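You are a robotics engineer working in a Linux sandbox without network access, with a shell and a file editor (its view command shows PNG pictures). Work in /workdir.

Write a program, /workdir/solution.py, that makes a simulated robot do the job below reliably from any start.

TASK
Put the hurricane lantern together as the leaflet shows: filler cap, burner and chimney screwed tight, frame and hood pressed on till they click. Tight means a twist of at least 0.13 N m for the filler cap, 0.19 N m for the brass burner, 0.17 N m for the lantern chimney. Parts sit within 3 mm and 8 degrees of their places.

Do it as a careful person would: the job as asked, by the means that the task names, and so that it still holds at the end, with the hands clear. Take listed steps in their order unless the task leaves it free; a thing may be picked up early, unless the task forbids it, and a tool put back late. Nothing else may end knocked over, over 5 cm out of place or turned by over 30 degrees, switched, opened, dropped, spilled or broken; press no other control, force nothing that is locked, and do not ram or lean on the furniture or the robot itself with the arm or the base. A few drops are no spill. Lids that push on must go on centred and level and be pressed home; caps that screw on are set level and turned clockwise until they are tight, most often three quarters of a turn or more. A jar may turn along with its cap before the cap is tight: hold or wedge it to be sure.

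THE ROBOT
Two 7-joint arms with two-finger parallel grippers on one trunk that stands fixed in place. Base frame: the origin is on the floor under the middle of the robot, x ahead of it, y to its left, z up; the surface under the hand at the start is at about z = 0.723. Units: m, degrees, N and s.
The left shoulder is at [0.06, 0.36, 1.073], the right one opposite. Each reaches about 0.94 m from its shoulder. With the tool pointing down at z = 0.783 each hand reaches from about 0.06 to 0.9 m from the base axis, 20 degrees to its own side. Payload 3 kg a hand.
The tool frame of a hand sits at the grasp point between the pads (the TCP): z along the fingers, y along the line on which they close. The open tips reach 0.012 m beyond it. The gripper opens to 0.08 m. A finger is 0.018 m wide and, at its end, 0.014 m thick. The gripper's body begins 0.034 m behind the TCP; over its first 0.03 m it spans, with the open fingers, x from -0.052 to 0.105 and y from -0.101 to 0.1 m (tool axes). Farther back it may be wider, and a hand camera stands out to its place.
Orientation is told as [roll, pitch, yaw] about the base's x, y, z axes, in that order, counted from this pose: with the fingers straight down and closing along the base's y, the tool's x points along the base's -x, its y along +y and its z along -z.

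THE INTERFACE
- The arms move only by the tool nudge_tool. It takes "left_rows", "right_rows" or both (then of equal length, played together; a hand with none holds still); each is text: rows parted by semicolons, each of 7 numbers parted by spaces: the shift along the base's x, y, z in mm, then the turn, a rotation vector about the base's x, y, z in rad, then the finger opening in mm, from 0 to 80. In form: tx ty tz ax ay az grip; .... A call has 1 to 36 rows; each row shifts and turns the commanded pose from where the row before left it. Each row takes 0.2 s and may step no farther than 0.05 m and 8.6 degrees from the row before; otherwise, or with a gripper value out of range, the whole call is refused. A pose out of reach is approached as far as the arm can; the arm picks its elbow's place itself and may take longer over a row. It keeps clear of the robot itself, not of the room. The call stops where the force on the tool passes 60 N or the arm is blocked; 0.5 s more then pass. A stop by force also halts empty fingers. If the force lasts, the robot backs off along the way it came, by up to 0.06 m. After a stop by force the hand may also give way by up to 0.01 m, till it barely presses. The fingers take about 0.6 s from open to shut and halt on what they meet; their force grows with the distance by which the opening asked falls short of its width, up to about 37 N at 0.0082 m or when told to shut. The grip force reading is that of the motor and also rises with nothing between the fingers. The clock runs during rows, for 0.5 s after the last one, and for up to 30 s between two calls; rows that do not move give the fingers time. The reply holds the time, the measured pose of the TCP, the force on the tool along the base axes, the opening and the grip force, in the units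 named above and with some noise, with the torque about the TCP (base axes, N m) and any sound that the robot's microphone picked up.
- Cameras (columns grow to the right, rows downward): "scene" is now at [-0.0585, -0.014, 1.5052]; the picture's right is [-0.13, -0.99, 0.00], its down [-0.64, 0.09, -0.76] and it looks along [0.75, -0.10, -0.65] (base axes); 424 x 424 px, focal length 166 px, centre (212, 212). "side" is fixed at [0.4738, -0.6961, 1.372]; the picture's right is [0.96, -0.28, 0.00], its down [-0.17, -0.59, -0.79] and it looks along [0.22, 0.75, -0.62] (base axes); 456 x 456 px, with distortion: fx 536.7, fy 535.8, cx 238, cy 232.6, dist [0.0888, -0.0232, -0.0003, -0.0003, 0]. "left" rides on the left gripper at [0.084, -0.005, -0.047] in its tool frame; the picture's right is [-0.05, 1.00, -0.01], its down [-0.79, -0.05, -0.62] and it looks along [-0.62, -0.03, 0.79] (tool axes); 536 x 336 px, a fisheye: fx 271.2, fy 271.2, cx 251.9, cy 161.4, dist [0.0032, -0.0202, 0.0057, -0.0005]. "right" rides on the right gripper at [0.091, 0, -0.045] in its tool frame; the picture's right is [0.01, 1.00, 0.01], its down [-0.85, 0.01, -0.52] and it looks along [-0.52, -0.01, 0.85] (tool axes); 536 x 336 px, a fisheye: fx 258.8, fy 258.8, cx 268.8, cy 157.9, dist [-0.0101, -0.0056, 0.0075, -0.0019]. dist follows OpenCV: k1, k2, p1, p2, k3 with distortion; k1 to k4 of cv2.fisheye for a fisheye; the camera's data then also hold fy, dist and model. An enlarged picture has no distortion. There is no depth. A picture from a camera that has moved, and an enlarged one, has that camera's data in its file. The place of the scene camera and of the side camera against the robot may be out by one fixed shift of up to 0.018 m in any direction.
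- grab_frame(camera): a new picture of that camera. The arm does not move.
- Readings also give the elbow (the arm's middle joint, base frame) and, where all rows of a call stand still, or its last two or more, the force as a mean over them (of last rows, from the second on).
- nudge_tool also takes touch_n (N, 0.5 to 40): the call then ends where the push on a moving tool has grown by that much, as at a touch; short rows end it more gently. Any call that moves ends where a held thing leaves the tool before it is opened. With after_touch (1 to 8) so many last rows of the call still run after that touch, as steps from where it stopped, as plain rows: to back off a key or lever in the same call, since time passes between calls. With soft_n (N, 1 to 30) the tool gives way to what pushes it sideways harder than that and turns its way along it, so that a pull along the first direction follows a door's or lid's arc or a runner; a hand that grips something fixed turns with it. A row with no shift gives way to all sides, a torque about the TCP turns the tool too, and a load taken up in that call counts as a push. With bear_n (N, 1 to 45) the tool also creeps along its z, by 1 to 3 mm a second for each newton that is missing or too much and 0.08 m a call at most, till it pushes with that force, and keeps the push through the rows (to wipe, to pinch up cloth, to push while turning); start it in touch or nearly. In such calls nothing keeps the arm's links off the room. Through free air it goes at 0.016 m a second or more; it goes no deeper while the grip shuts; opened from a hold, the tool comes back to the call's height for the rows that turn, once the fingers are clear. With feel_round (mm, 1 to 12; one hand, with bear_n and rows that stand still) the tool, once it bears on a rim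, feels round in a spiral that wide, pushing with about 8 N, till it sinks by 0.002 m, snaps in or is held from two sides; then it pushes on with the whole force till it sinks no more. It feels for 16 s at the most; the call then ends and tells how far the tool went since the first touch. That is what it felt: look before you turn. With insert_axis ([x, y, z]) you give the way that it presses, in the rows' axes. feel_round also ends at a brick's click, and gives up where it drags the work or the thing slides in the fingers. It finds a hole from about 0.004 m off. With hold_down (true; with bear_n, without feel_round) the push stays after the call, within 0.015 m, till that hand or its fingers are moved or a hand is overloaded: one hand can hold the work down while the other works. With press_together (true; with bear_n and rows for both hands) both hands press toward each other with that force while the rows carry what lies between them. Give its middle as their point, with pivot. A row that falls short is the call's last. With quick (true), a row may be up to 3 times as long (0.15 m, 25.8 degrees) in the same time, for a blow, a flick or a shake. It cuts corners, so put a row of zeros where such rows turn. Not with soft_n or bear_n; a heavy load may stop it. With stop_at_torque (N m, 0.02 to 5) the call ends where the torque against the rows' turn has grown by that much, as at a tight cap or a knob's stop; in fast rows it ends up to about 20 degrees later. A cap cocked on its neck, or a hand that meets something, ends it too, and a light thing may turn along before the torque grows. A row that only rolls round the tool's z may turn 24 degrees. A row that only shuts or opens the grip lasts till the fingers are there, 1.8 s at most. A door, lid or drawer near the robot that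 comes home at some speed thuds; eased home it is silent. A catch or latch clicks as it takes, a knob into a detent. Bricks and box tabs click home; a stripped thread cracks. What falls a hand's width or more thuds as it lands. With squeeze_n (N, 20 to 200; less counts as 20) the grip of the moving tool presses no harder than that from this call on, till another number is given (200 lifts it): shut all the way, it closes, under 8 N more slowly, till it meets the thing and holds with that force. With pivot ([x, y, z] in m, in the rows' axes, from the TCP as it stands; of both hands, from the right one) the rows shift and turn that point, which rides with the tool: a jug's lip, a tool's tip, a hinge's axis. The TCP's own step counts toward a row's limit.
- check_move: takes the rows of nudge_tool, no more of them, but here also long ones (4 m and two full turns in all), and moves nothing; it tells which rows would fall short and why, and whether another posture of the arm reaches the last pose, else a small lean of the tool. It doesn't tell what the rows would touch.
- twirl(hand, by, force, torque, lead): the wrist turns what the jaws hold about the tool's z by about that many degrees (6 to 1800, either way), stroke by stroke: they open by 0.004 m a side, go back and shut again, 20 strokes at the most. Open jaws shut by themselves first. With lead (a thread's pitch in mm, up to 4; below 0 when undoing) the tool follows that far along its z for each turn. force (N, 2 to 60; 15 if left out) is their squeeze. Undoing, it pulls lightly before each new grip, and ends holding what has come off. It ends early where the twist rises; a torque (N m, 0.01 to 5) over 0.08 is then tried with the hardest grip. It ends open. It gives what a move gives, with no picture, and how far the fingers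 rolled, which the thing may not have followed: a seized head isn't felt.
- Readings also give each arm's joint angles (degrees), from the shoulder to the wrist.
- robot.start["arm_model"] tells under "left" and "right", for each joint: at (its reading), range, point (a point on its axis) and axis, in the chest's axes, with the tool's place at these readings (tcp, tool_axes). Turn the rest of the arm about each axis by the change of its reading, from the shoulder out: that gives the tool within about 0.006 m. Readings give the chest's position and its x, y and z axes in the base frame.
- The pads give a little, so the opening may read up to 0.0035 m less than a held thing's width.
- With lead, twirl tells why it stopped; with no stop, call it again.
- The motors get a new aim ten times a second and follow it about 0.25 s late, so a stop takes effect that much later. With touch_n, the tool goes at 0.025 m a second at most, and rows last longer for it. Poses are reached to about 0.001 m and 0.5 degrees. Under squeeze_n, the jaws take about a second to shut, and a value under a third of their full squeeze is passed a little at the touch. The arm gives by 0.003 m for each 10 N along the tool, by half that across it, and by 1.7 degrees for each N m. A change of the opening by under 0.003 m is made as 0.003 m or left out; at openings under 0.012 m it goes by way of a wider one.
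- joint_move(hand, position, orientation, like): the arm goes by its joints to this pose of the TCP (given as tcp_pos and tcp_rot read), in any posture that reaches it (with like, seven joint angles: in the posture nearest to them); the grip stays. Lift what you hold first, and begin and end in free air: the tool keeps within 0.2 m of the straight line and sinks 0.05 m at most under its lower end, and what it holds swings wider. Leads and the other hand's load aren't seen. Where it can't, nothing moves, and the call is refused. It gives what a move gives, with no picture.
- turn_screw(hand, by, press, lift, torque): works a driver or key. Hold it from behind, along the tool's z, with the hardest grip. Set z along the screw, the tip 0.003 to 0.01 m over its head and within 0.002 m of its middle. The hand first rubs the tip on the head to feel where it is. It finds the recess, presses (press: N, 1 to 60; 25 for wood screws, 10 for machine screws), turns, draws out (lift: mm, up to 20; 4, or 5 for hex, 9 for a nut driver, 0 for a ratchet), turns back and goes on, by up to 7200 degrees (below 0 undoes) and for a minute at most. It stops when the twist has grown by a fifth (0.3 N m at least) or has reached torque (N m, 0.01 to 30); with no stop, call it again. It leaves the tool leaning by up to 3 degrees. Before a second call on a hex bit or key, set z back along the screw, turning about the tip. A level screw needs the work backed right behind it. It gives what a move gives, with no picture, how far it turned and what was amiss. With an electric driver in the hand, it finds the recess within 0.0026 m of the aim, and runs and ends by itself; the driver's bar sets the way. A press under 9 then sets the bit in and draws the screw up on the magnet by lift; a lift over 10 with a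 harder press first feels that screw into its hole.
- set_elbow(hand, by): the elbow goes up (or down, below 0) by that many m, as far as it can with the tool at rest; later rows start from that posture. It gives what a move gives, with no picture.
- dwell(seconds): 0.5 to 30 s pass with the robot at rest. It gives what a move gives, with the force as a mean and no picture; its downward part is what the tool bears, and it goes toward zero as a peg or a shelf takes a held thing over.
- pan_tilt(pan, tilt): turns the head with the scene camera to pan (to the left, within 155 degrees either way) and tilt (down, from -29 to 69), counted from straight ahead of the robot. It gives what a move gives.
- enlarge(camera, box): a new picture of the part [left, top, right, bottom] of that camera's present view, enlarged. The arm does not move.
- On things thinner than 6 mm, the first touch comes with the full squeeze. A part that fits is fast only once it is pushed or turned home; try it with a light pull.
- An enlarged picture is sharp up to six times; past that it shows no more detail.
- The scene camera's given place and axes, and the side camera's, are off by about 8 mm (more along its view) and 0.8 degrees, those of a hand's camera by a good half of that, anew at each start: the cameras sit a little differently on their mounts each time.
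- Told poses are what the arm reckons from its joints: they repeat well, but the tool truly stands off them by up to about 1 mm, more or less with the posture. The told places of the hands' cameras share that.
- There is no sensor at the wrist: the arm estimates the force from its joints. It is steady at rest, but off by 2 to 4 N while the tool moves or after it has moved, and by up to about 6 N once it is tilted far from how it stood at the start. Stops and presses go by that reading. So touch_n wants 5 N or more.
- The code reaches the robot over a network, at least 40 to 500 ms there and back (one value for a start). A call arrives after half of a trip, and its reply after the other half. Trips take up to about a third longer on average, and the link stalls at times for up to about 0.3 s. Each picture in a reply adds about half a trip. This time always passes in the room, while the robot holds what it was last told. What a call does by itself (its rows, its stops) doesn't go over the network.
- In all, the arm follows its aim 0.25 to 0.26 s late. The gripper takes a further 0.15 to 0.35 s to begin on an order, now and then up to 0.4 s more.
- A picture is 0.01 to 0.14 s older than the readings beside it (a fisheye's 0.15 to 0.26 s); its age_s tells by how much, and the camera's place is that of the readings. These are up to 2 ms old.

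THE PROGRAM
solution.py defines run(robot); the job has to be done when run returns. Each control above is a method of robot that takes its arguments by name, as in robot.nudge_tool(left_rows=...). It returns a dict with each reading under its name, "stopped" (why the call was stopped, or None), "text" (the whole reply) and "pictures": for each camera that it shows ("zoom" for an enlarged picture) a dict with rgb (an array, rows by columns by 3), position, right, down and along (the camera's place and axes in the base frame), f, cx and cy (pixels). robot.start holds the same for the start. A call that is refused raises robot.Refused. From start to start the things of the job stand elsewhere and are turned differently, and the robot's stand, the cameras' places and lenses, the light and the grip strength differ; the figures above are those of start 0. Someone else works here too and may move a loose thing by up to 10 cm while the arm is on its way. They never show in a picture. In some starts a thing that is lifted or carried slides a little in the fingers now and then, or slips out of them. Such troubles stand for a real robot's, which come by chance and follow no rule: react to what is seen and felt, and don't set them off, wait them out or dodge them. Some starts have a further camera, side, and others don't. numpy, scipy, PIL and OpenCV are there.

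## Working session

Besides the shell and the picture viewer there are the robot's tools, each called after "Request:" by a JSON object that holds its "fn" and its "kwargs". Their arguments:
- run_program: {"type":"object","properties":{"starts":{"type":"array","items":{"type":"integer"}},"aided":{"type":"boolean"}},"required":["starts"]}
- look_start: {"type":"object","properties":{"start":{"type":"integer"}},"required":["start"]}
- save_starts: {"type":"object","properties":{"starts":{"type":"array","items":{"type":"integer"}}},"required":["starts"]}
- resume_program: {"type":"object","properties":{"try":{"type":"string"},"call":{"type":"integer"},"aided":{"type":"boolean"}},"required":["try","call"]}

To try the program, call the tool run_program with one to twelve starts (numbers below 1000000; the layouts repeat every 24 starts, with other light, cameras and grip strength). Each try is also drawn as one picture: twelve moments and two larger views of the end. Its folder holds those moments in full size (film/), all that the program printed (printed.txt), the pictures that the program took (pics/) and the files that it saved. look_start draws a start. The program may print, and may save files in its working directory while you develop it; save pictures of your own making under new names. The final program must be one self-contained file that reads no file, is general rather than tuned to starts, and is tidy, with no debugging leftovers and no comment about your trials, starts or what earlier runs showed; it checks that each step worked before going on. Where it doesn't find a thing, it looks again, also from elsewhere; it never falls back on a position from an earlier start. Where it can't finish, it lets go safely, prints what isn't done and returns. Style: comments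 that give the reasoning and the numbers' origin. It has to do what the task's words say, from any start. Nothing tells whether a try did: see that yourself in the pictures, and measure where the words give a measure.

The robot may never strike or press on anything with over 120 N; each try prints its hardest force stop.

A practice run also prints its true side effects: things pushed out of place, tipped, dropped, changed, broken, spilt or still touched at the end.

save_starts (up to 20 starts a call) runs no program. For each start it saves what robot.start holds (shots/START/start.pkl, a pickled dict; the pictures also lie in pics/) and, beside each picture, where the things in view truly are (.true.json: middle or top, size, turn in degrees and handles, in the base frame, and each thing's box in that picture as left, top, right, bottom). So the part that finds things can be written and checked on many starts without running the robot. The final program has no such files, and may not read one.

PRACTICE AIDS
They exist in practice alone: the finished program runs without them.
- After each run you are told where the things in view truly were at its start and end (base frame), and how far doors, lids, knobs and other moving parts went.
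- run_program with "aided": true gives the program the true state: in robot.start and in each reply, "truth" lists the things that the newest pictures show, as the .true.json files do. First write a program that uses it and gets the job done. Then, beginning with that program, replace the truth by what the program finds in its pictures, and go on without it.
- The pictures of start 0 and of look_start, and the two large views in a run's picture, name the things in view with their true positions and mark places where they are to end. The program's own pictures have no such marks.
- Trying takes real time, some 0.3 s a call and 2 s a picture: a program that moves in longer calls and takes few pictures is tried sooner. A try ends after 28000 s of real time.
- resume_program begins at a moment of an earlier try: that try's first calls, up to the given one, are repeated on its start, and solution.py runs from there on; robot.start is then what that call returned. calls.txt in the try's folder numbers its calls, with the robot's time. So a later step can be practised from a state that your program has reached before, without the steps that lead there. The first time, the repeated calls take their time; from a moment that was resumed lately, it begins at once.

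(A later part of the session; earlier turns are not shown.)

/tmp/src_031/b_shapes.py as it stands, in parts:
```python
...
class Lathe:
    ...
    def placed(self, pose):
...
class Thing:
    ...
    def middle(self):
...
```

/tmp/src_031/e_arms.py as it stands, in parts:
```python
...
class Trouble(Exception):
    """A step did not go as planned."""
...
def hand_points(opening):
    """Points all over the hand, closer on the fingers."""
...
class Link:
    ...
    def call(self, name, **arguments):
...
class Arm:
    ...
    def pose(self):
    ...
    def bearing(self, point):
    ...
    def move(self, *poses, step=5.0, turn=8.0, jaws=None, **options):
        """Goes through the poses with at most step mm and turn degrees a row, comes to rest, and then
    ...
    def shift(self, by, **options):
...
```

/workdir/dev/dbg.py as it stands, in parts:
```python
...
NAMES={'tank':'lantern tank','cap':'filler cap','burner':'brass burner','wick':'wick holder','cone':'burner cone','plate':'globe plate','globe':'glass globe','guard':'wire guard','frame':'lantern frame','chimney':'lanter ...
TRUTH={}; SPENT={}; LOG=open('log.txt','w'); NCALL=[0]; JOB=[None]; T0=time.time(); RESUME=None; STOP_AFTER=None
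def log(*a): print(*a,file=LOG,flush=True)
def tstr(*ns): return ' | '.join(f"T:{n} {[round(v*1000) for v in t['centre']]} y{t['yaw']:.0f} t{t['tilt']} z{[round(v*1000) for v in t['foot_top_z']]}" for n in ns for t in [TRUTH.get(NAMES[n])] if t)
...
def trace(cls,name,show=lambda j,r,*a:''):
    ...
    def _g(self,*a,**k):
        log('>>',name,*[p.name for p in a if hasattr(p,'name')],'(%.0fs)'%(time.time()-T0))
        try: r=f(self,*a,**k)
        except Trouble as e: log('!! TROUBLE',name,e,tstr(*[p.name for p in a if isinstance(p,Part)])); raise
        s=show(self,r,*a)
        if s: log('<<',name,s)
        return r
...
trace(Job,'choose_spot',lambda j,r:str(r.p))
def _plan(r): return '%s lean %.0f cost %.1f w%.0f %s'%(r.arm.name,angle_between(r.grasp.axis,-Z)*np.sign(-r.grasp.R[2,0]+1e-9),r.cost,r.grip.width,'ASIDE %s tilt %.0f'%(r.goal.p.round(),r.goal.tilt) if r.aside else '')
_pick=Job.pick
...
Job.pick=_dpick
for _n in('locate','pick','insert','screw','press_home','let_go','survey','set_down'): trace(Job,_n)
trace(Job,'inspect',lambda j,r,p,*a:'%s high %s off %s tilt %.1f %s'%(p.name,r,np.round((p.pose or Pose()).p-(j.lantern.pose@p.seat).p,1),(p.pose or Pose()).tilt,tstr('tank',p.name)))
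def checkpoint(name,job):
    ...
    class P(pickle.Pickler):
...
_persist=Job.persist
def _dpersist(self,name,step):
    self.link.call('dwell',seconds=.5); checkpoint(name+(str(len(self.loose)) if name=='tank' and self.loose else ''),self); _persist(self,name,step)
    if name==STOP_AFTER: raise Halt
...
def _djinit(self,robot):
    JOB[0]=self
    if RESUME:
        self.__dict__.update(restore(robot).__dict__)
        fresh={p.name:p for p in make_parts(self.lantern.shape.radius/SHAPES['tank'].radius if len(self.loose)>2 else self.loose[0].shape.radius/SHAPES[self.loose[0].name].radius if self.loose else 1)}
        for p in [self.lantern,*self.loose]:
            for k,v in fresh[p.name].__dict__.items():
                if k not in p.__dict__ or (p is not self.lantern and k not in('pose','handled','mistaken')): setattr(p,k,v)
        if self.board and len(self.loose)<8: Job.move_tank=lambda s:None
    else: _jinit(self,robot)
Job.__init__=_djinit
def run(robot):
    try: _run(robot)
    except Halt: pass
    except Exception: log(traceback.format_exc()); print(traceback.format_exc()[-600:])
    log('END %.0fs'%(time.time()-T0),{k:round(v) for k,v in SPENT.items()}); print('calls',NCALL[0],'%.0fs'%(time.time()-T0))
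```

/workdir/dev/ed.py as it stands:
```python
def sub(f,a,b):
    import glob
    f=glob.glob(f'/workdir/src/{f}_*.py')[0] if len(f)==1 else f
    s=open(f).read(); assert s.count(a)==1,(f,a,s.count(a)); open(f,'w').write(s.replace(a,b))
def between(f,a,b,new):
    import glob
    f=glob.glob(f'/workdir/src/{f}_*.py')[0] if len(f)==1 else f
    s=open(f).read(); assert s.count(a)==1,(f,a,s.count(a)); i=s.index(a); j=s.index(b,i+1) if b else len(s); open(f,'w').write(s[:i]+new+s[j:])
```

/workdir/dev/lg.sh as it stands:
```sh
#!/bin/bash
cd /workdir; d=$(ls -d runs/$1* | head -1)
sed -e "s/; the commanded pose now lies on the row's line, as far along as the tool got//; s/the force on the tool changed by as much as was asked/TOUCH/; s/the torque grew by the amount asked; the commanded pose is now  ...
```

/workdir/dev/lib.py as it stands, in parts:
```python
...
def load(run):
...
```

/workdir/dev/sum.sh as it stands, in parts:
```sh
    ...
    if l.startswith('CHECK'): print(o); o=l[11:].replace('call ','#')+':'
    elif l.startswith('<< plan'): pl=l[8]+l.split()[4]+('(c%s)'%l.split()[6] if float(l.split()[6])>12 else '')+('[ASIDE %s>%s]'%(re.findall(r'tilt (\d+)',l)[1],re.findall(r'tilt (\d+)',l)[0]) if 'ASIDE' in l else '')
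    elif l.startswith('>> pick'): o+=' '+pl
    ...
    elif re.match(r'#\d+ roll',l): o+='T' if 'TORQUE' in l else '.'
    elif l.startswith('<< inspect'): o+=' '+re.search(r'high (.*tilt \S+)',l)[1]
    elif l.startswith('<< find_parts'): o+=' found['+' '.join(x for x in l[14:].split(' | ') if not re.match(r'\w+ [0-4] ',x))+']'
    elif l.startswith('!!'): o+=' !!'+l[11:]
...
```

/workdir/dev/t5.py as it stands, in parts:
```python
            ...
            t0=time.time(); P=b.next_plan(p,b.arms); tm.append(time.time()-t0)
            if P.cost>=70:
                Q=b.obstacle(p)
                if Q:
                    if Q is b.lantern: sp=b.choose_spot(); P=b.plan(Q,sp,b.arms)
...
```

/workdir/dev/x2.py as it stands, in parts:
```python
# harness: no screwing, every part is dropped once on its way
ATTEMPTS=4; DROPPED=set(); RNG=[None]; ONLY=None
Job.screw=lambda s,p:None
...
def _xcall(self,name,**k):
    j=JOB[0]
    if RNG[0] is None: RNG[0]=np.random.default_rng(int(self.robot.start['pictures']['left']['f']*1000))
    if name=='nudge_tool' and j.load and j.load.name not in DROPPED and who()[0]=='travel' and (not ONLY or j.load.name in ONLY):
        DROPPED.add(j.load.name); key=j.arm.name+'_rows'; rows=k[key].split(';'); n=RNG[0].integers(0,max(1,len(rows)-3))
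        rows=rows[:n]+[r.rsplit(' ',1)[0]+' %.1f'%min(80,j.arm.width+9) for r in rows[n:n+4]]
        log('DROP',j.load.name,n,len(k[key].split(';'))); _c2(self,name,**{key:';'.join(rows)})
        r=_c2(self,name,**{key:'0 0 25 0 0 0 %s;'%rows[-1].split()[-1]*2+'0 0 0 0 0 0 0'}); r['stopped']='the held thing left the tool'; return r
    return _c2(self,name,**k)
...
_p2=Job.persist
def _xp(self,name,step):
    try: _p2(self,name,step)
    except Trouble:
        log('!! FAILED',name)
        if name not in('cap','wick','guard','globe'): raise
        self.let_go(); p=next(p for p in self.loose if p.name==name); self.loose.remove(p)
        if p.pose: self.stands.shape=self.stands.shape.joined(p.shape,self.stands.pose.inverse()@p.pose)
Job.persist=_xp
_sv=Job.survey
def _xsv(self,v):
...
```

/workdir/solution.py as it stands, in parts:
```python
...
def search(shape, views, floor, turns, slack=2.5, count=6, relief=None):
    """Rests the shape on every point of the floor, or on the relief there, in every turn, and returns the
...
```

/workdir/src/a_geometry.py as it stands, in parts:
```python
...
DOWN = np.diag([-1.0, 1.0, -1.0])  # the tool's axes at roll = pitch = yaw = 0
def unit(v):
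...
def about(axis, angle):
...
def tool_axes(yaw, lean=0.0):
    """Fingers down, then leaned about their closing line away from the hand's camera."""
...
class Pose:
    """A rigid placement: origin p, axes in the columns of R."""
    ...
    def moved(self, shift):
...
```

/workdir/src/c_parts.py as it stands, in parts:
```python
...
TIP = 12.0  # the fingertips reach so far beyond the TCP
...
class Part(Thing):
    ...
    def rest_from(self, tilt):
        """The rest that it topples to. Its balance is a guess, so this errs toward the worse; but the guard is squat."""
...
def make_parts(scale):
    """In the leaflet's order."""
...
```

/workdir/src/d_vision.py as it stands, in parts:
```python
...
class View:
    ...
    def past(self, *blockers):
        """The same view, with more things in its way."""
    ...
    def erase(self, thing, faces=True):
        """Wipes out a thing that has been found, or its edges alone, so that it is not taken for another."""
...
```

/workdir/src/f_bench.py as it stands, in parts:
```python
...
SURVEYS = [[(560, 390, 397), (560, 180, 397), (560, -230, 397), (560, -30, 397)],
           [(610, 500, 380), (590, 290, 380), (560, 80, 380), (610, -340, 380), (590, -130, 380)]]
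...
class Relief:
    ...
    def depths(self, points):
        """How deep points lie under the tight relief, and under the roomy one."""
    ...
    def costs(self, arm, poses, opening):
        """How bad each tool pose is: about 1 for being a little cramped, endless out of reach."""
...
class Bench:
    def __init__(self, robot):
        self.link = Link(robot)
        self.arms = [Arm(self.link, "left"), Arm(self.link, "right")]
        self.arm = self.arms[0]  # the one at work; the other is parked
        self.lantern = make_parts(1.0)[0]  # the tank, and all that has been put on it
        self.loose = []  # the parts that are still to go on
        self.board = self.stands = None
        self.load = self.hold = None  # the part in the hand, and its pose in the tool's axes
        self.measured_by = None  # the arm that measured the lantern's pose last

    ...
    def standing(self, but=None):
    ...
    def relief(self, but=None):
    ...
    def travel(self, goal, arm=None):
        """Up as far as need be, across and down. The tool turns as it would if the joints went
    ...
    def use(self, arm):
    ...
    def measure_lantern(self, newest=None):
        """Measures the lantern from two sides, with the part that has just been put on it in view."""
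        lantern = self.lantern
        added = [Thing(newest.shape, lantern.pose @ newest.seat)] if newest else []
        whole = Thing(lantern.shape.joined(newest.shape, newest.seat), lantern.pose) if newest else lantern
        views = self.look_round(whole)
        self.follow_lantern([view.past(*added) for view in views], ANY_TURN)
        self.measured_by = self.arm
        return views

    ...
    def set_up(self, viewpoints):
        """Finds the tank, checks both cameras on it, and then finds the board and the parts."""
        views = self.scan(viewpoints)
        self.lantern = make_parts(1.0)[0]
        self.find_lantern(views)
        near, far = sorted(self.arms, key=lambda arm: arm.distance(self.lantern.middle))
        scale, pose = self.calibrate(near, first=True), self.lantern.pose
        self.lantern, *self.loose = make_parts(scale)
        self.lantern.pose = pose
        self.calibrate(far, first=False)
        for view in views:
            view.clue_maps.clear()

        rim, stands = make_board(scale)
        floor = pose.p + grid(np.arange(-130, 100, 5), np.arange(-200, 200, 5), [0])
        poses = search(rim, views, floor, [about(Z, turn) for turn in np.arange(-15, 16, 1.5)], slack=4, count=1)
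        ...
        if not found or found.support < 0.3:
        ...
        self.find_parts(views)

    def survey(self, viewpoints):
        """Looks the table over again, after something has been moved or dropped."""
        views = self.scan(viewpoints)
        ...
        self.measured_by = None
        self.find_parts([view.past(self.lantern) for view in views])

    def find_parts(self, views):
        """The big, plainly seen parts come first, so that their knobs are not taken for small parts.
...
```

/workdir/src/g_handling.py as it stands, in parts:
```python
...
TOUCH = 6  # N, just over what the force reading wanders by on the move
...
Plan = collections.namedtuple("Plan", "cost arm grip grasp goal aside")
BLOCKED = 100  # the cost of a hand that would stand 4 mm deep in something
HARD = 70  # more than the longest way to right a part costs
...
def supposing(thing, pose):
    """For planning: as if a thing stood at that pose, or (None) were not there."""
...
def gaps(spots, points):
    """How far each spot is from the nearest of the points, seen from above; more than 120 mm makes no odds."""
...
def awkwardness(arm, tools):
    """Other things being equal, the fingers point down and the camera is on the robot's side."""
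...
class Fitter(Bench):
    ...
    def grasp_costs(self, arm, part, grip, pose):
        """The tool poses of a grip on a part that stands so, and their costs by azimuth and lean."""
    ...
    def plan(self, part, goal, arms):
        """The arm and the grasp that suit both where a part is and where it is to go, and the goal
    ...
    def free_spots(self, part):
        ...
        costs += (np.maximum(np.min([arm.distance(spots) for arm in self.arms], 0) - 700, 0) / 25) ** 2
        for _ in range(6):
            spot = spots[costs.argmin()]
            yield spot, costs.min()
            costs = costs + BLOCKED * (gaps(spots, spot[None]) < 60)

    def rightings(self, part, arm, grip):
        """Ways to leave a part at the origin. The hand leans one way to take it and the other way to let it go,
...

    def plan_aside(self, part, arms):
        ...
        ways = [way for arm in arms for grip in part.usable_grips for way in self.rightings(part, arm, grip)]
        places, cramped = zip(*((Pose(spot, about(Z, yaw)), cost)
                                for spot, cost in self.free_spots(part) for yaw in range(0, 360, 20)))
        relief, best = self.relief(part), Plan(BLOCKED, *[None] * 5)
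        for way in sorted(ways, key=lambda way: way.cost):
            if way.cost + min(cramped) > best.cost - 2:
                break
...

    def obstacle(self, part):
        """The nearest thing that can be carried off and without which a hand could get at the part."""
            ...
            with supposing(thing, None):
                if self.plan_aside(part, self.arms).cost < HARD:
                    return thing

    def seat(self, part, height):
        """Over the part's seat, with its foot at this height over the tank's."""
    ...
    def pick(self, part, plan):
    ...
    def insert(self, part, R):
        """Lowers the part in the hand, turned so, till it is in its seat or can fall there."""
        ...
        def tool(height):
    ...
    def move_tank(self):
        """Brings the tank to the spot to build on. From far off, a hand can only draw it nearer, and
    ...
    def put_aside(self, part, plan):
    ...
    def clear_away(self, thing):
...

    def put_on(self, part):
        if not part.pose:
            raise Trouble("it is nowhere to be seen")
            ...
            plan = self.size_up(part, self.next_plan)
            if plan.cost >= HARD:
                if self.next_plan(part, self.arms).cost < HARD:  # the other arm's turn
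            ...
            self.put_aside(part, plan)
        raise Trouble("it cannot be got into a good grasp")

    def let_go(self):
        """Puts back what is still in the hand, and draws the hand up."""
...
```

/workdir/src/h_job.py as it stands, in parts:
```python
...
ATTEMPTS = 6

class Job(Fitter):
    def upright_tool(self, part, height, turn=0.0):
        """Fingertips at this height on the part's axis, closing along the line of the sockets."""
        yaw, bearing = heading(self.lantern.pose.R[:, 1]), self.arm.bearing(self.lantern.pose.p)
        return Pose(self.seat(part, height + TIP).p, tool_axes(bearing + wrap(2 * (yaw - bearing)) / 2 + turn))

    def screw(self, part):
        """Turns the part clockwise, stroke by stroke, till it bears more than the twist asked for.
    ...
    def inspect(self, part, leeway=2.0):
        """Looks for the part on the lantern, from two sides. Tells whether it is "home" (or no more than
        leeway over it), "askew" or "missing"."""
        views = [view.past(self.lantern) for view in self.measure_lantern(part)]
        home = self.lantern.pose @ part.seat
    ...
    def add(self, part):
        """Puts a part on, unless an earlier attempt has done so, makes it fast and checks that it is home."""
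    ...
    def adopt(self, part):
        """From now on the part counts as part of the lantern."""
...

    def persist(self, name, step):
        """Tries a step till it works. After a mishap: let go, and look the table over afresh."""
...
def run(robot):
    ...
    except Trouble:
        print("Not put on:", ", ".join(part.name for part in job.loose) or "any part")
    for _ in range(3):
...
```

```bash
cd /workdir && pkill -f t5.py; python3 - <<'EOF'
import sys; sys.path.insert(0,'dev')
from ed import *
between('g','    def rightings(','        places, cramped','''    def rightings(self, part, arms):
        """Ways to leave a part at the origin. The hand leans one way to take it and the other way to let it go,
        so that it then drops to the most upright rest that it can."""
        for arm, grip in itertools.product(arms, part.usable_grips):
            hand = hand_points(grip.opening)
            for lean, taking in zip(grip.leans, self.grasp_costs(arm, part, grip, part.pose)[1].T):
                grasp = grip.grasp(part.azimuths[taking.argmin()], lean)
                for end_lean in range(-60, 90, 5) if taking.min() < BLOCKED else ():
                    R = about(grip.PIVOT, end_lean) @ DOWN @ grasp.R.T
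                    goal = Pose(part.shape.rest(R), R)
                    fall = max(0, 1 - (goal @ grasp)(hand)[:, 2].min())  # if the hand meets the felt first
                    rest = part.rest_from(goal.tilt)
                    wish = rest / 4 + abs(goal.tilt - rest) / 6 + (fall / 8) ** 2
                    yield Plan(taking.min() + wish, arm, grip, grasp, goal.moved(fall * Z), aside=True)

    def plan_aside(self, part, arms):
        """The best way to set a part down on free felt, for a better grasp or out of the way."""
''')
sub('g','sorted(ways, key=','sorted(self.rightings(part, arms), key=')
sub('g','if self.plan_aside(part, self.arms).cost < HARD:','if any(way.cost < HARD - 15 for way in self.rightings(part, self.arms)):')
sub('g','''        for _ in range(6):
            spot = spots[costs.argmin()]
''','''        costs += 30 * (gaps(spots, part.middle[None]) < 60) * (not part.fallen)  # else it is moved for nothing
        for _ in range(6):
            spot = spots[costs.argmin()]
''')
sub('f','''        """Looks the table over again, after something has been moved or dropped."""''','''        """Looks the table over again, after something has been moved or dropped. Finds the lantern,
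        and returns the pictures."""''')
sub('f','self.find_parts([view.past(self.lantern) for view in views])','return views')
sub('f','''        for view in views:
            view.erase(self.lantern)
''','''        views = [view.past(self.lantern) for view in views]
        for view in views:
            view.erase(self.lantern)
''')
sub('h','''class Job(Fitter):
''','''class Job(Fitter):
    def __init__(self, robot):
        super().__init__(robot)
        self.placed = []  # each part that is on, with the lantern's shape and stray before it
        self.mishaps = collections.Counter()

''')
sub('h','views = [view.past(self.lantern) for view in self.measure_lantern(part)]','views = [view.past(*self.standing(part)) for view in self.measure_lantern(part)]')
sub('h','''        lantern = self.lantern
        lantern.shape = lantern''','''        lantern = self.lantern
        self.placed.append((part, lantern.shape, self.stray))
        lantern.shape = lantern''')
between('h','    def persist(','def run(','''    def recheck(self):
        """Till the frame is on, a mishap may knock off the guard, the globe or the plate. Each proves those under it."""
        while self.placed and self.placed[-1][0].name in ("guard", "globe", "plate"):
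            part, self.lantern.shape, self.stray = self.placed.pop()
            self.loose.insert(0, part)
            if self.inspect(part) == "home":
                return self.adopt(part)

    def advance(self):
        """The next step. The tank may have swung round with the cap or the burner."""
        if self.loose[0].name in ("cap", "burner", "wick") and not self.loose[0].handled:
            self.move_tank()
        self.add(self.loose[0])

    def persist(self, name):
        """Tries the next step till it works. After a mishap: let go, and look the table over afresh."""
        for attempt in range(ATTEMPTS - self.mishaps[name]):
            try:
                if attempt:
                    self.let_go()
                if not self.board:
                    self.set_up(SURVEYS[attempt % 2])
                elif attempt:
                    views = self.survey(SURVEYS[(attempt - 1) % 2])
                    self.recheck()
                    self.find_parts(views)
                return self.advance()
            except Trouble as trouble:
                self.mishaps[name] += 1
                print(f"{self.load.name if self.load else name}: {trouble}")
        raise Trouble(name)

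    def assemble(self):
        while self.loose:
            self.persist(self.loose[0].name)


''')
sub('h',' for part in job.loose) or "any part")',' for part in job.loose))')
sub('f','''        self.lantern = make_parts(1.0)[0]  # the tank, and all that has been put on it
        self.loose = []  # the parts that are still to go on
''','''        # The tank with all that has been put on it, and the parts that are still to go on.
        self.lantern, *self.loose = make_parts(1.0)
''')
sub('f','        self.lantern = make_parts(1.0)[0]\n        self.find_lantern','        self.lantern, *self.loose = make_parts(1.0)\n        self.find_lantern')
sub('/workdir/dev/dbg.py','''def _dpersist(self,name,step):
    self.link.call('dwell',seconds=.5); checkpoint(name+(str(len(self.loose)) if name=='tank' and self.loose else ''),self); _persist(self,name,step)''','''def _dpersist(self,name):
    self.link.call('dwell',seconds=.5); checkpoint(name,self); _persist(self,name)''')
sub('/workdir/dev/dbg.py',"def _plan(r): return '%s","def _plan(r): return 'x lean 0 cost 999' if not r.arm else '%s")
sub('/workdir/dev/dbg.py',"        if self.board and len(self.loose)<8: Job.move_tank=lambda s:None\n","        self.__dict__.setdefault('placed',[]); self.mishaps=collections.Counter()\n")
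sub('/workdir/dev/dbg.py',"'survey','set_down')","'survey','set_down','clear_away')")
EOF
grep -n "clue_maps" src/*.py; cd dev; rm /tmp/a.txt; (timeout 570 python3 t5.py 6 24 27 33 > /tmp/a.txt 2>&1 &); timeout 570 python3 t5.py 6 26 31 41; sleep 3; cat /tmp/a.txt | cut -c1-230 | grep -v ^ok
```

```text
src/d_vision.py:54:        self.clue_maps = {}
src/d_vision.py:95:        for maps in self.clue_maps.values():
src/d_vision.py:124:        if size not in self.clue_maps:
src/d_vision.py:141:            self.clue_maps[size] = ((1 + 254 * np.clip(layers, 0, 1)) * told).astype(np.uint8)
src/d_vision.py:142:        return self.clue_maps[size]
src/f_bench.py:257:            view.clue_maps.clear()
ok  L26 cap 88 at [677.  72.] h-145 rel [-12.  79.] gap 5 | MOVE tank c0 [ 22. -37.] | r w23 16>-60 c6 t12 f3 | l w23 0>0 c0
 L26 cap 88 at [890. 149.] h-51 rel [201. 156.] gap 73
 L26 wick 86 at [936. 176.] h-124 rel [246. 183.] gap 89
ok  L31 wick 86 at [761. 207.] h-5 rel [42. 66.] gap 5 | MOVE tank c0 [ 67. -59.] | l w8 4>5 c22 t85 f0 | l w13 -31>55 c13
 L31 guard 90 at [ 892. -156.] h4 rel [ 173. -297.] gap 120
 L31 chimney 90 at [717. 235.] h28 rel [-2. 94.] gap 4
ok  L41 cone 92 at [722.  72.] h179 rel [-19. -87.] gap 7 | MOVE tank c0 [-47.  81.] | r w46 35>-55 c10 t5 f0 | l w46 0>0 c0
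ok  L41 cone 92 at [725.  73.] h173 rel [-16. -86.] gap 7 | MOVE tank c0 [-47.  81.] | l w46 26>-50 c10 t20 f-0 | l w46 0>0 c0
ok  L41 cone 92 at [706.  72.] h-12 rel [-36. -87.] gap 8 | MOVE tank c0 [-47.  81.] | l w46 26>-50 c11 t20 f-0 | l w46 0>0 c0
 L41 globe 103 at [903.  55.] h82 rel [ 162. -104.] gap 75
 L41 globe 103 at [946. 161.] h157 rel [205.   2.] gap 105
ok  L41 globe 103 at [843.  11.] h116 rel [ 102. -149.] gap 19 | MOVE frame c39 [ 27. 455.] | l w67 38>-65 c27 t15 f0 | l w48 0>0 c0
 L41 globe 103 at [904.  77.] h-81 rel [163. -83.] gap 82
ok  L41 globe 103 at [808.  88.] h125 rel [ 67. -72.] gap 1 | MOVE frame c39 [ 27. 455.] | l w67 15>-70 c28 t30 f0 | l w48 0>0 c0
 L41 guard 90 at [862. 193.] h44 rel [120.  33.] gap 31 | l w3 62>-72 c87
ok  L41 frame 74 at [768.   9.] h101 rel [  27. -150.] gap 1 | MOVE chimney c0 [-100.    7.] | MOVE chimney c0 [-26. -56.] | r w9 -4>-20 c46 t90 f0 | l w35 -44>30 c2
 L41 chimney 90 at [808. 231.] h152 rel [67. 71.] gap 17
{'cap': (1, 18, 1.4), 'burner': (0, 18, 1.2), 'wick': (1, 18, 0.7), 'cone': (0, 18, 1.4), 'plate': (0, 18, 1.1), 'globe': (3, 18, 1.1), 'guard': (2, 18, 0.9), 'frame': (0, 18, 0.3), 'chimney': (2, 18, 1.3), 'hood': (0, 18, 1.4)} time mean 1.2 max 11.5
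 L24 wick 86 at [939.  11.] h63 rel [204.  42.] gap 120
 L24 wick 86 at [940.  91.] h-81 rel [205. 122.] gap 93
 L24 wick 86 at [817. -30.] h-113 rel [82.  1.] gap 12 | MOVE tank c0 [-11.  13.] | MOVE tank c0 [0. 0.] | MOVE tank c0 [0. 0.] | MOVE tank c0 [0. 0.] | MOVE tank c0 [0. 0.]
 L24 guard 90 at [834.  21.] h-61 rel [99. 51.] gap 18
 L27 guard 90 at [832. -10.] h180 rel [103. -76.] gap 30 | r w3 52>-60 c70
 L27 chimney 90 at [773. 151.] h-37 rel [44. 85.] gap 14
 L27 chimney 90 at [755. 149.] h-41 rel [26. 82.] gap 5
```

```bash
cd /workdir && pkill -f t5.py; python3 - <<'EOF'
import sys; sys.path.insert(0,'dev')
from ed import *
between('g','    def obstacle(','    def seat(','''    def gettable(self, part):
        return any(way.cost < HARD - 15 for way in self.rightings(part, self.arms))

    def obstacle(self, part):
        """The nearest thing that can be carried off and without which a hand could get at the part."""
        things = [thing for thing in self.standing(part) if thing is not self.stands and thing.grips]
        for thing in sorted(things, key=lambda thing: gaps(part.middle[None], thing.cloud)[0])[:3]:
            with supposing(thing, None):
                if self.gettable(part):
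                    return thing

    def plan_shove(self, part):
        """The arm, the pose of its shut fingers and the way to push a part to where a hand can get at it.
        Along its axis is best, since it does not roll then."""
        cloud, before, after = part.cloud, self.relief(), self.relief(part)
        level = max(cloud[:, 2].min() + 4, cloud[:, 2].max() - 38)  # low, but with the palm over the part
        ways = sorted((about(Z, turn) @ X for turn in range(0, 360, 20)), key=lambda way: -abs(way @ part.pose.axis))
        for length, way, arm in itertools.product((40, 80), ways, self.arms):
            if after.depths(np.linspace(cloud + 8 * way, cloud + length * way, 8))[0].max() > 3:
                continue
            tip = np.r_[(part.middle - (((part.middle - cloud) @ way).max() + 20) * way)[:2], level]
            tools = [Pose(tip - TIP * R[:, 2], R) for lean in (0, 15) for turn in range(0, 360, 30)
                     for R in [tool_axes(arm.bearing(tip), lean) @ about(Z, turn)]]
            costs = before.costs(arm, tools, 0) + awkwardness(arm, tools)
            costs += after.costs(arm, [tool.moved((length + 8) * way) for tool in tools], 0)
            with supposing(part, part.pose.moved(length * way)):
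                if costs.min() < 20 and self.gettable(part):
                    return arm, tools[costs.argmin()], length * way

''')
sub('g','''    def put_on(self, part):
''','''    def shove(self, part, arm, tool, way):
        self.use(arm)
        arm.opening = 0
        self.travel(tool.moved(20 * Z))
        if not arm.move(tool, tool.moved(way + 8 * unit(way)), step=3, touch_n=TOUCH + 2):
            part.pose = part.pose.moved(way)
        arm.shift(20 * Z - 3 * unit(way))

    def put_on(self, part):
''')
between('g','            if plan.cost >= HARD:','        raise Trouble("it cannot be got','''            hard = plan.cost >= HARD
            if hard and self.next_plan(part, self.arms).cost < HARD:
                continue  # it is for the other arm
            if hard and (push := self.plan_shove(part)):
                self.shove(part, *push)
            elif hard and (obstacle := self.obstacle(part)):
                self.clear_away(obstacle)
            elif plan.aside:
                self.put_aside(part, plan)
            else:
                self.pick(part, plan)
                return self.insert(part, plan.goal.R)
''')
sub('/workdir/dev/t5.py',"                Q=b.obstacle(p)\n","""                t0=time.time(); sh=b.plan_shove(p); tm.append(time.time()-t0)
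                if sh: o.append('SHOVE %s'%sh[2][:2].round()); undo.append((p,p.pose)); p.pose=p.pose.moved(sh[2]); continue
                Q=b.obstacle(p)
""")
EOF
grep -c "def next_plan" src/g_handling.py; cd dev; rm /tmp/a.txt; (timeout 570 python3 t5.py 6 24 27 > /tmp/a.txt 2>&1 &); timeout 570 python3 t5.py 6 31 41; sleep 3; cat /tmp/a.txt | cut -c1-200
```

```text
1
ok  L31 wick 86 at [761. 207.] h-5 rel [42. 66.] gap 5 | SHOVE [-38.  14.] | l w53 4>5 c26 t85 f1 | l w13 -31>55 c12
 L31 guard 90 at [ 892. -156.] h4 rel [ 173. -297.] gap 120
 L31 chimney 90 at [717. 235.] h28 rel [-2. 94.] gap 4
ok  L41 cone 92 at [722.  72.] h179 rel [-19. -87.] gap 7 | SHOVE [80.  0.] | l w46 22>-60 c4 t10 f5 | l w46 0>0 c0
ok  L41 cone 92 at [725.  73.] h173 rel [-16. -86.] gap 7 | SHOVE [80.  0.] | l w46 20>-70 c5 t2 f7 | l w46 0>0 c0
ok  L41 cone 92 at [706.  72.] h-12 rel [-36. -87.] gap 8 | SHOVE [-31.  26.] | l w46 26>-60 c7 t10 f5 | l w46 0>0 c0
 L41 globe 103 at [903.  55.] h82 rel [ 162. -104.] gap 75
 L41 globe 103 at [946. 161.] h157 rel [205.   2.] gap 105
ok  L41 globe 103 at [843.  11.] h116 rel [ 102. -149.] gap 19 | MOVE frame c39 [ 27. 455.] | l w67 38>-65 c27 t15 f0 | l w48 0>0 c0
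 L41 globe 103 at [904.  77.] h-81 rel [163. -83.] gap 82
ok  L41 globe 103 at [808.  88.] h125 rel [ 67. -72.] gap 1 | SHOVE [80.  0.] | l w67 -38>45 c13 t35 f6 | l w48 0>0 c0
ok  L41 guard 90 at [862. 193.] h44 rel [120.  33.] gap 31 | SHOVE [ -7. -39.] | l w46 15>55 c8 t35 f2 | l w3 0>0 c0
 L41 frame 74 at [768.   9.] h101 rel [  27. -150.] gap 1 | SHOVE [ 20. -35.] | SHOVE [-7. 39.] | SHOVE [ 20. -35.] | SHOVE [-7. 39.] | SHOVE [ 31. -26.]
 L41 chimney 90 at [808. 231.] h152 rel [67. 71.] gap 17
{'cap': (0, 12, 1.5), 'burner': (0, 12, 1.1), 'wick': (0, 12, 0.8), 'cone': (0, 12, 1.7), 'plate': (0, 12, 1.1), 'globe': (3, 12, 1.0), 'guard': (1, 12, 1.0), 'frame': (1, 12, 0.6), 'chimney': (2, 12, 1.2), 'hood': (0, 12, 1.5)} time mean 1.1 max 8.8
ok  L24 burner 90 at [673.  24.] h12 rel [-62.  55.] gap 10 | SHOVE [31. 26.] | l w29 0>0 c23 t90 f0 | l w14 30>-60 c4 t0 f0 | l w14 0>0 c0
 L24 wick 86 at [939.  11.] h63 rel [204.  42.] gap 120
ok  L24 wick 86 at [863.  84.] h-5 rel [128. 115.] gap 41 | MOVE cone c0 [-76.  23.] | l w7 -24>-20 c55 t90 f0 | l w13 -31>55 c14
 L24 wick 86 at [940.  91.] h-81 rel [205. 122.] gap 93
 L24 wick 86 at [817. -30.] h-113 rel [82.  1.] gap 12 | MOVE tank c0 [-11.  13.] | MOVE tank c0 [0. 0.] | MOVE tank c0 [0. 0.] | MOVE tank c0 [0. 0.] | MOVE tank c0 [0. 0.]
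ok  L24 cone 92 at [747.  59.] h154 rel [12. 89.] gap 4 | SHOVE [40.  0.] | l w47 26>-60 c5 t10 f5 | l w47 0>0 c0
ok  L24 guard 90 at [834.  21.] h-61 rel [99. 51.] gap 18 | SHOVE [  7. -39.] | r w47 -15>55 c14 t35 f1 | l w3 0>0 c0
ok  L27 cone 92 at [687. -10.] h139 rel [-42. -76.] gap 6 | MOVE tank c0 [-49.  41.] | l w47 20>-70 c10 t2 f7 | l w47 0>0 c0
 L27 guard 90 at [832. -10.] h180 rel [103. -76.] gap 30 | r w3 52>-60 c70
```

```bash
cd /workdir && pkill -f t5.py; python3 - <<'EOF'
import sys; sys.path.insert(0,'dev')
from ed import *
sub('g','''            tools = [Pose(tip - TIP * R[:, 2], R) for lean in (0, 15) for turn in range(0, 360, 30)
                     for R in [tool_axes(arm.bearing(tip), lean) @ about(Z, turn)]]
''','''            stances = [DOWN, *(tool_axes(yaw, 25) for yaw in range(-120, 121, 40))]
            tools = [Pose(tip - TIP * R[:, 2], R @ about(Z, turn)) for R in stances for turn in range(0, 360, 30)]
''')
sub('g','key=lambda way: -abs(way @ part.pose.axis))','\n                      key=lambda way: way[0] / 4 - abs(way @ part.pose.axis))')
sub('g','range(0, 360, 20)), \n','range(0, 360, 20)),\n')
sub('g','cloud[:, 2].min() + 4,','cloud[:, 2].min() + 6,')
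sub('g','wish = rest / 4 +','wish = (rest - part.rests[0]) / 4 +')
sub('g','''            hard = plan.cost >= HARD
            if hard and self.next_plan(part, self.arms).cost < HARD:
                continue  # it is for the other arm
''','''            if plan.cost >= HARD and self.next_plan(part, self.arms).cost < plan.cost - 1:
                continue  # it is for the other arm
            hard = plan.cost >= HARD and not self.gettable(part)
''')
sub('/workdir/dev/t5.py',"if P.cost>=70:","if P.cost>=100 or P.cost>=70 and not b.gettable(p):")
EOF
cd dev; rm /tmp/a.txt; (timeout 570 python3 t5.py 6 24 27 > /tmp/a.txt 2>&1 &); timeout 570 python3 t5.py 6 31 41 | grep -v ^ok; sleep 60; cat /tmp/a.txt | cut -c1-200 | grep -v ^ok
```

```text
 L31 guard 90 at [ 892. -156.] h4 rel [ 173. -297.] gap 120
 L41 globe 103 at [903.  55.] h82 rel [ 162. -104.] gap 75
 L41 globe 103 at [946. 161.] h157 rel [205.   2.] gap 105
 L41 globe 103 at [904.  77.] h-81 rel [163. -83.] gap 82
{'cap': (0, 12, 1.5), 'burner': (0, 12, 1.1), 'wick': (0, 12, 0.8), 'cone': (0, 12, 1.7), 'plate': (0, 12, 1.1), 'globe': (3, 12, 1.0), 'guard': (1, 12, 1.0), 'frame': (0, 12, 0.5), 'chimney': (0, 12, 1.5), 'hood': (0, 12, 1.5)} time mean 1.1 max 10.0
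 L24 wick 86 at [939.  11.] h63 rel [204.  42.] gap 120
 L24 wick 86 at [940.  91.] h-81 rel [205. 122.] gap 93
 L24 wick 86 at [817. -30.] h-113 rel [82.  1.] gap 12 | MOVE tank c0 [-11.  13.] | MOVE tank c0 [0. 0.] | MOVE tank c0 [0. 0.] | MOVE tank c0 [0. 0.] | MOVE tank c0 [0. 0.]
{'cap': (0, 12, 1.2), 'burner': (0, 12, 1.2), 'wick': (3, 12, 0.8), 'cone': (0, 12, 1.3), 'plate': (0, 12, 1.0), 'globe': (0, 12, 1.2), 'guard': (0, 12, 1.2), 'frame': (0, 12, 0.2), 'chimney': (0, 12,
```

```bash
cd /workdir && pkill -f t5.py; python3 - <<'EOF'
import sys; sys.path.insert(0,'dev')
from ed import *
sub('g','stances = [DOWN, *(tool_axes','stances = [DOWN, tool_axes(arm.bearing(tip), 42), *(tool_axes')
sub('g','itertools.product((40, 80), ways','itertools.product((40, 80, 120), ways')
f='/workdir/dev/x2.py'
sub(f,'ATTEMPTS=4; DROPPED=set()',"ATTEMPTS=3; DROPPED={'tank'}")
sub(f,'def _xp(self,name,step):\n    try: _p2(self,name,step)','def _xp(self,name):\n    try: _p2(self,name)')
between(f,'_sv=Job.survey',None,'''_sv=Job.find_parts
def _xsv(self,v):
    try: _sv(self,v)
    finally: log('!! LIES',tstr(self.loose[0].name),'rel',(1000*(np.array(TRUTH[NAMES[self.loose[0].name]]['centre'])-TRUTH[NAMES['tank']]['centre'])).round())
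Job.find_parts=_xsv
''')
EOF
cat > dev/drops.sh <<'EOF'
#!/bin/bash
# one line per dropped part that did not simply land upright
for d in /workdir/runs/$1*; do b=$(basename $d); echo "== $b"; /workdir/dev/lg.sh $b | python3 -c "
import sys,re
o='';on=False;easy=[]
def out():
    if on and ('!' in o or 'A[' in o or 'askew' in o or 'SHOVE' in o): print(o[:${2:-400}])
    elif on: easy.append(o.split()[0])
for l in sys.stdin:
    l=l.strip()
    if l.startswith('CHECK'): out(); o=l[11:].replace('call ','#')+':'; on=False
    elif l.startswith('DROP'): on=True
    elif 'left the tool' in l and 'lies' not in o: pass
    elif l.startswith('<< plan') and on: w=l.split(); o+=' '+w[2][0]+w[4]+(w[7] if len(w)>7 else '')+'c%.0f'%min(999,float(w[6]))+('A[%s>%s]'%(re.findall(r'tilt (\d+)',l)[1],re.findall(r'tilt (\d+)',l)[0]) if 'ASIDE' in l else '')
    elif l.startswith('!! LIES') and on: m=re.search(r'(\[.*?\]) y\S+ (t\d+).*rel (.*)',l); o+=' lies%s%s rel%s'%(m[1].replace(' ',''),m[2],m[3].replace('.',''))
    elif l.startswith('<< find_parts') and on and not re.match(r'\w+ [0-6] ',l[14:]): o+=' found('+l[14:].split(' | ')[0]+')'
    elif l.startswith('>> clear_away') or l.startswith('>> shove'): o+=' '+l[3:].split(' (')[0].upper()
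    elif l.startswith('<< inspect') and ('askew' in l or 'missing' in l and l.split()[2]!=o.split()[0]): o+=' '+l.split()[2]+'-'+l.split()[4]
    elif l.startswith('!! TROUBLE') : o+=' !'+l[11:].split(' T:')[0][:40]; on=True
    elif l.startswith('!! FAILED'): o+=' !FAILED'
    elif l.startswith('Traceback'): o+=' !CRASH'; on=True
out(); print('easy:',*easy)"; done
EOF
chmod +x dev/drops.sh; sed -i "s/'set_down','clear_away')/'set_down','clear_away','shove')/" dev/dbg.py; ./build.sh dev/dbg.py dev/x2.py; python3 -m pyflakes solution.py 2>/dev/null | head; sed -n '/^class Fitter/,/def choose_spot/p' src/g_handling.py | grep "    def "
```

```text
    def __init__(self, robot):
    def grasp_costs(self, arm, part, grip, pose):
    def plan(self, part, goal, arms):
    def free_spots(self, part):
    def rightings(self, part, arms):
    def plan_aside(self, part, arms):
    def sequel(self, part, goal):
    def plan_direct(self, part, arms):
    def next_plan(self, part, arms):
    def gettable(self, part):
    def obstacle(self, part):
    def plan_shove(self, part):
    def seat(self, part, height):
    def felt(self, margin):
    def clutter(self, but):
    def choose_spot(self):
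```

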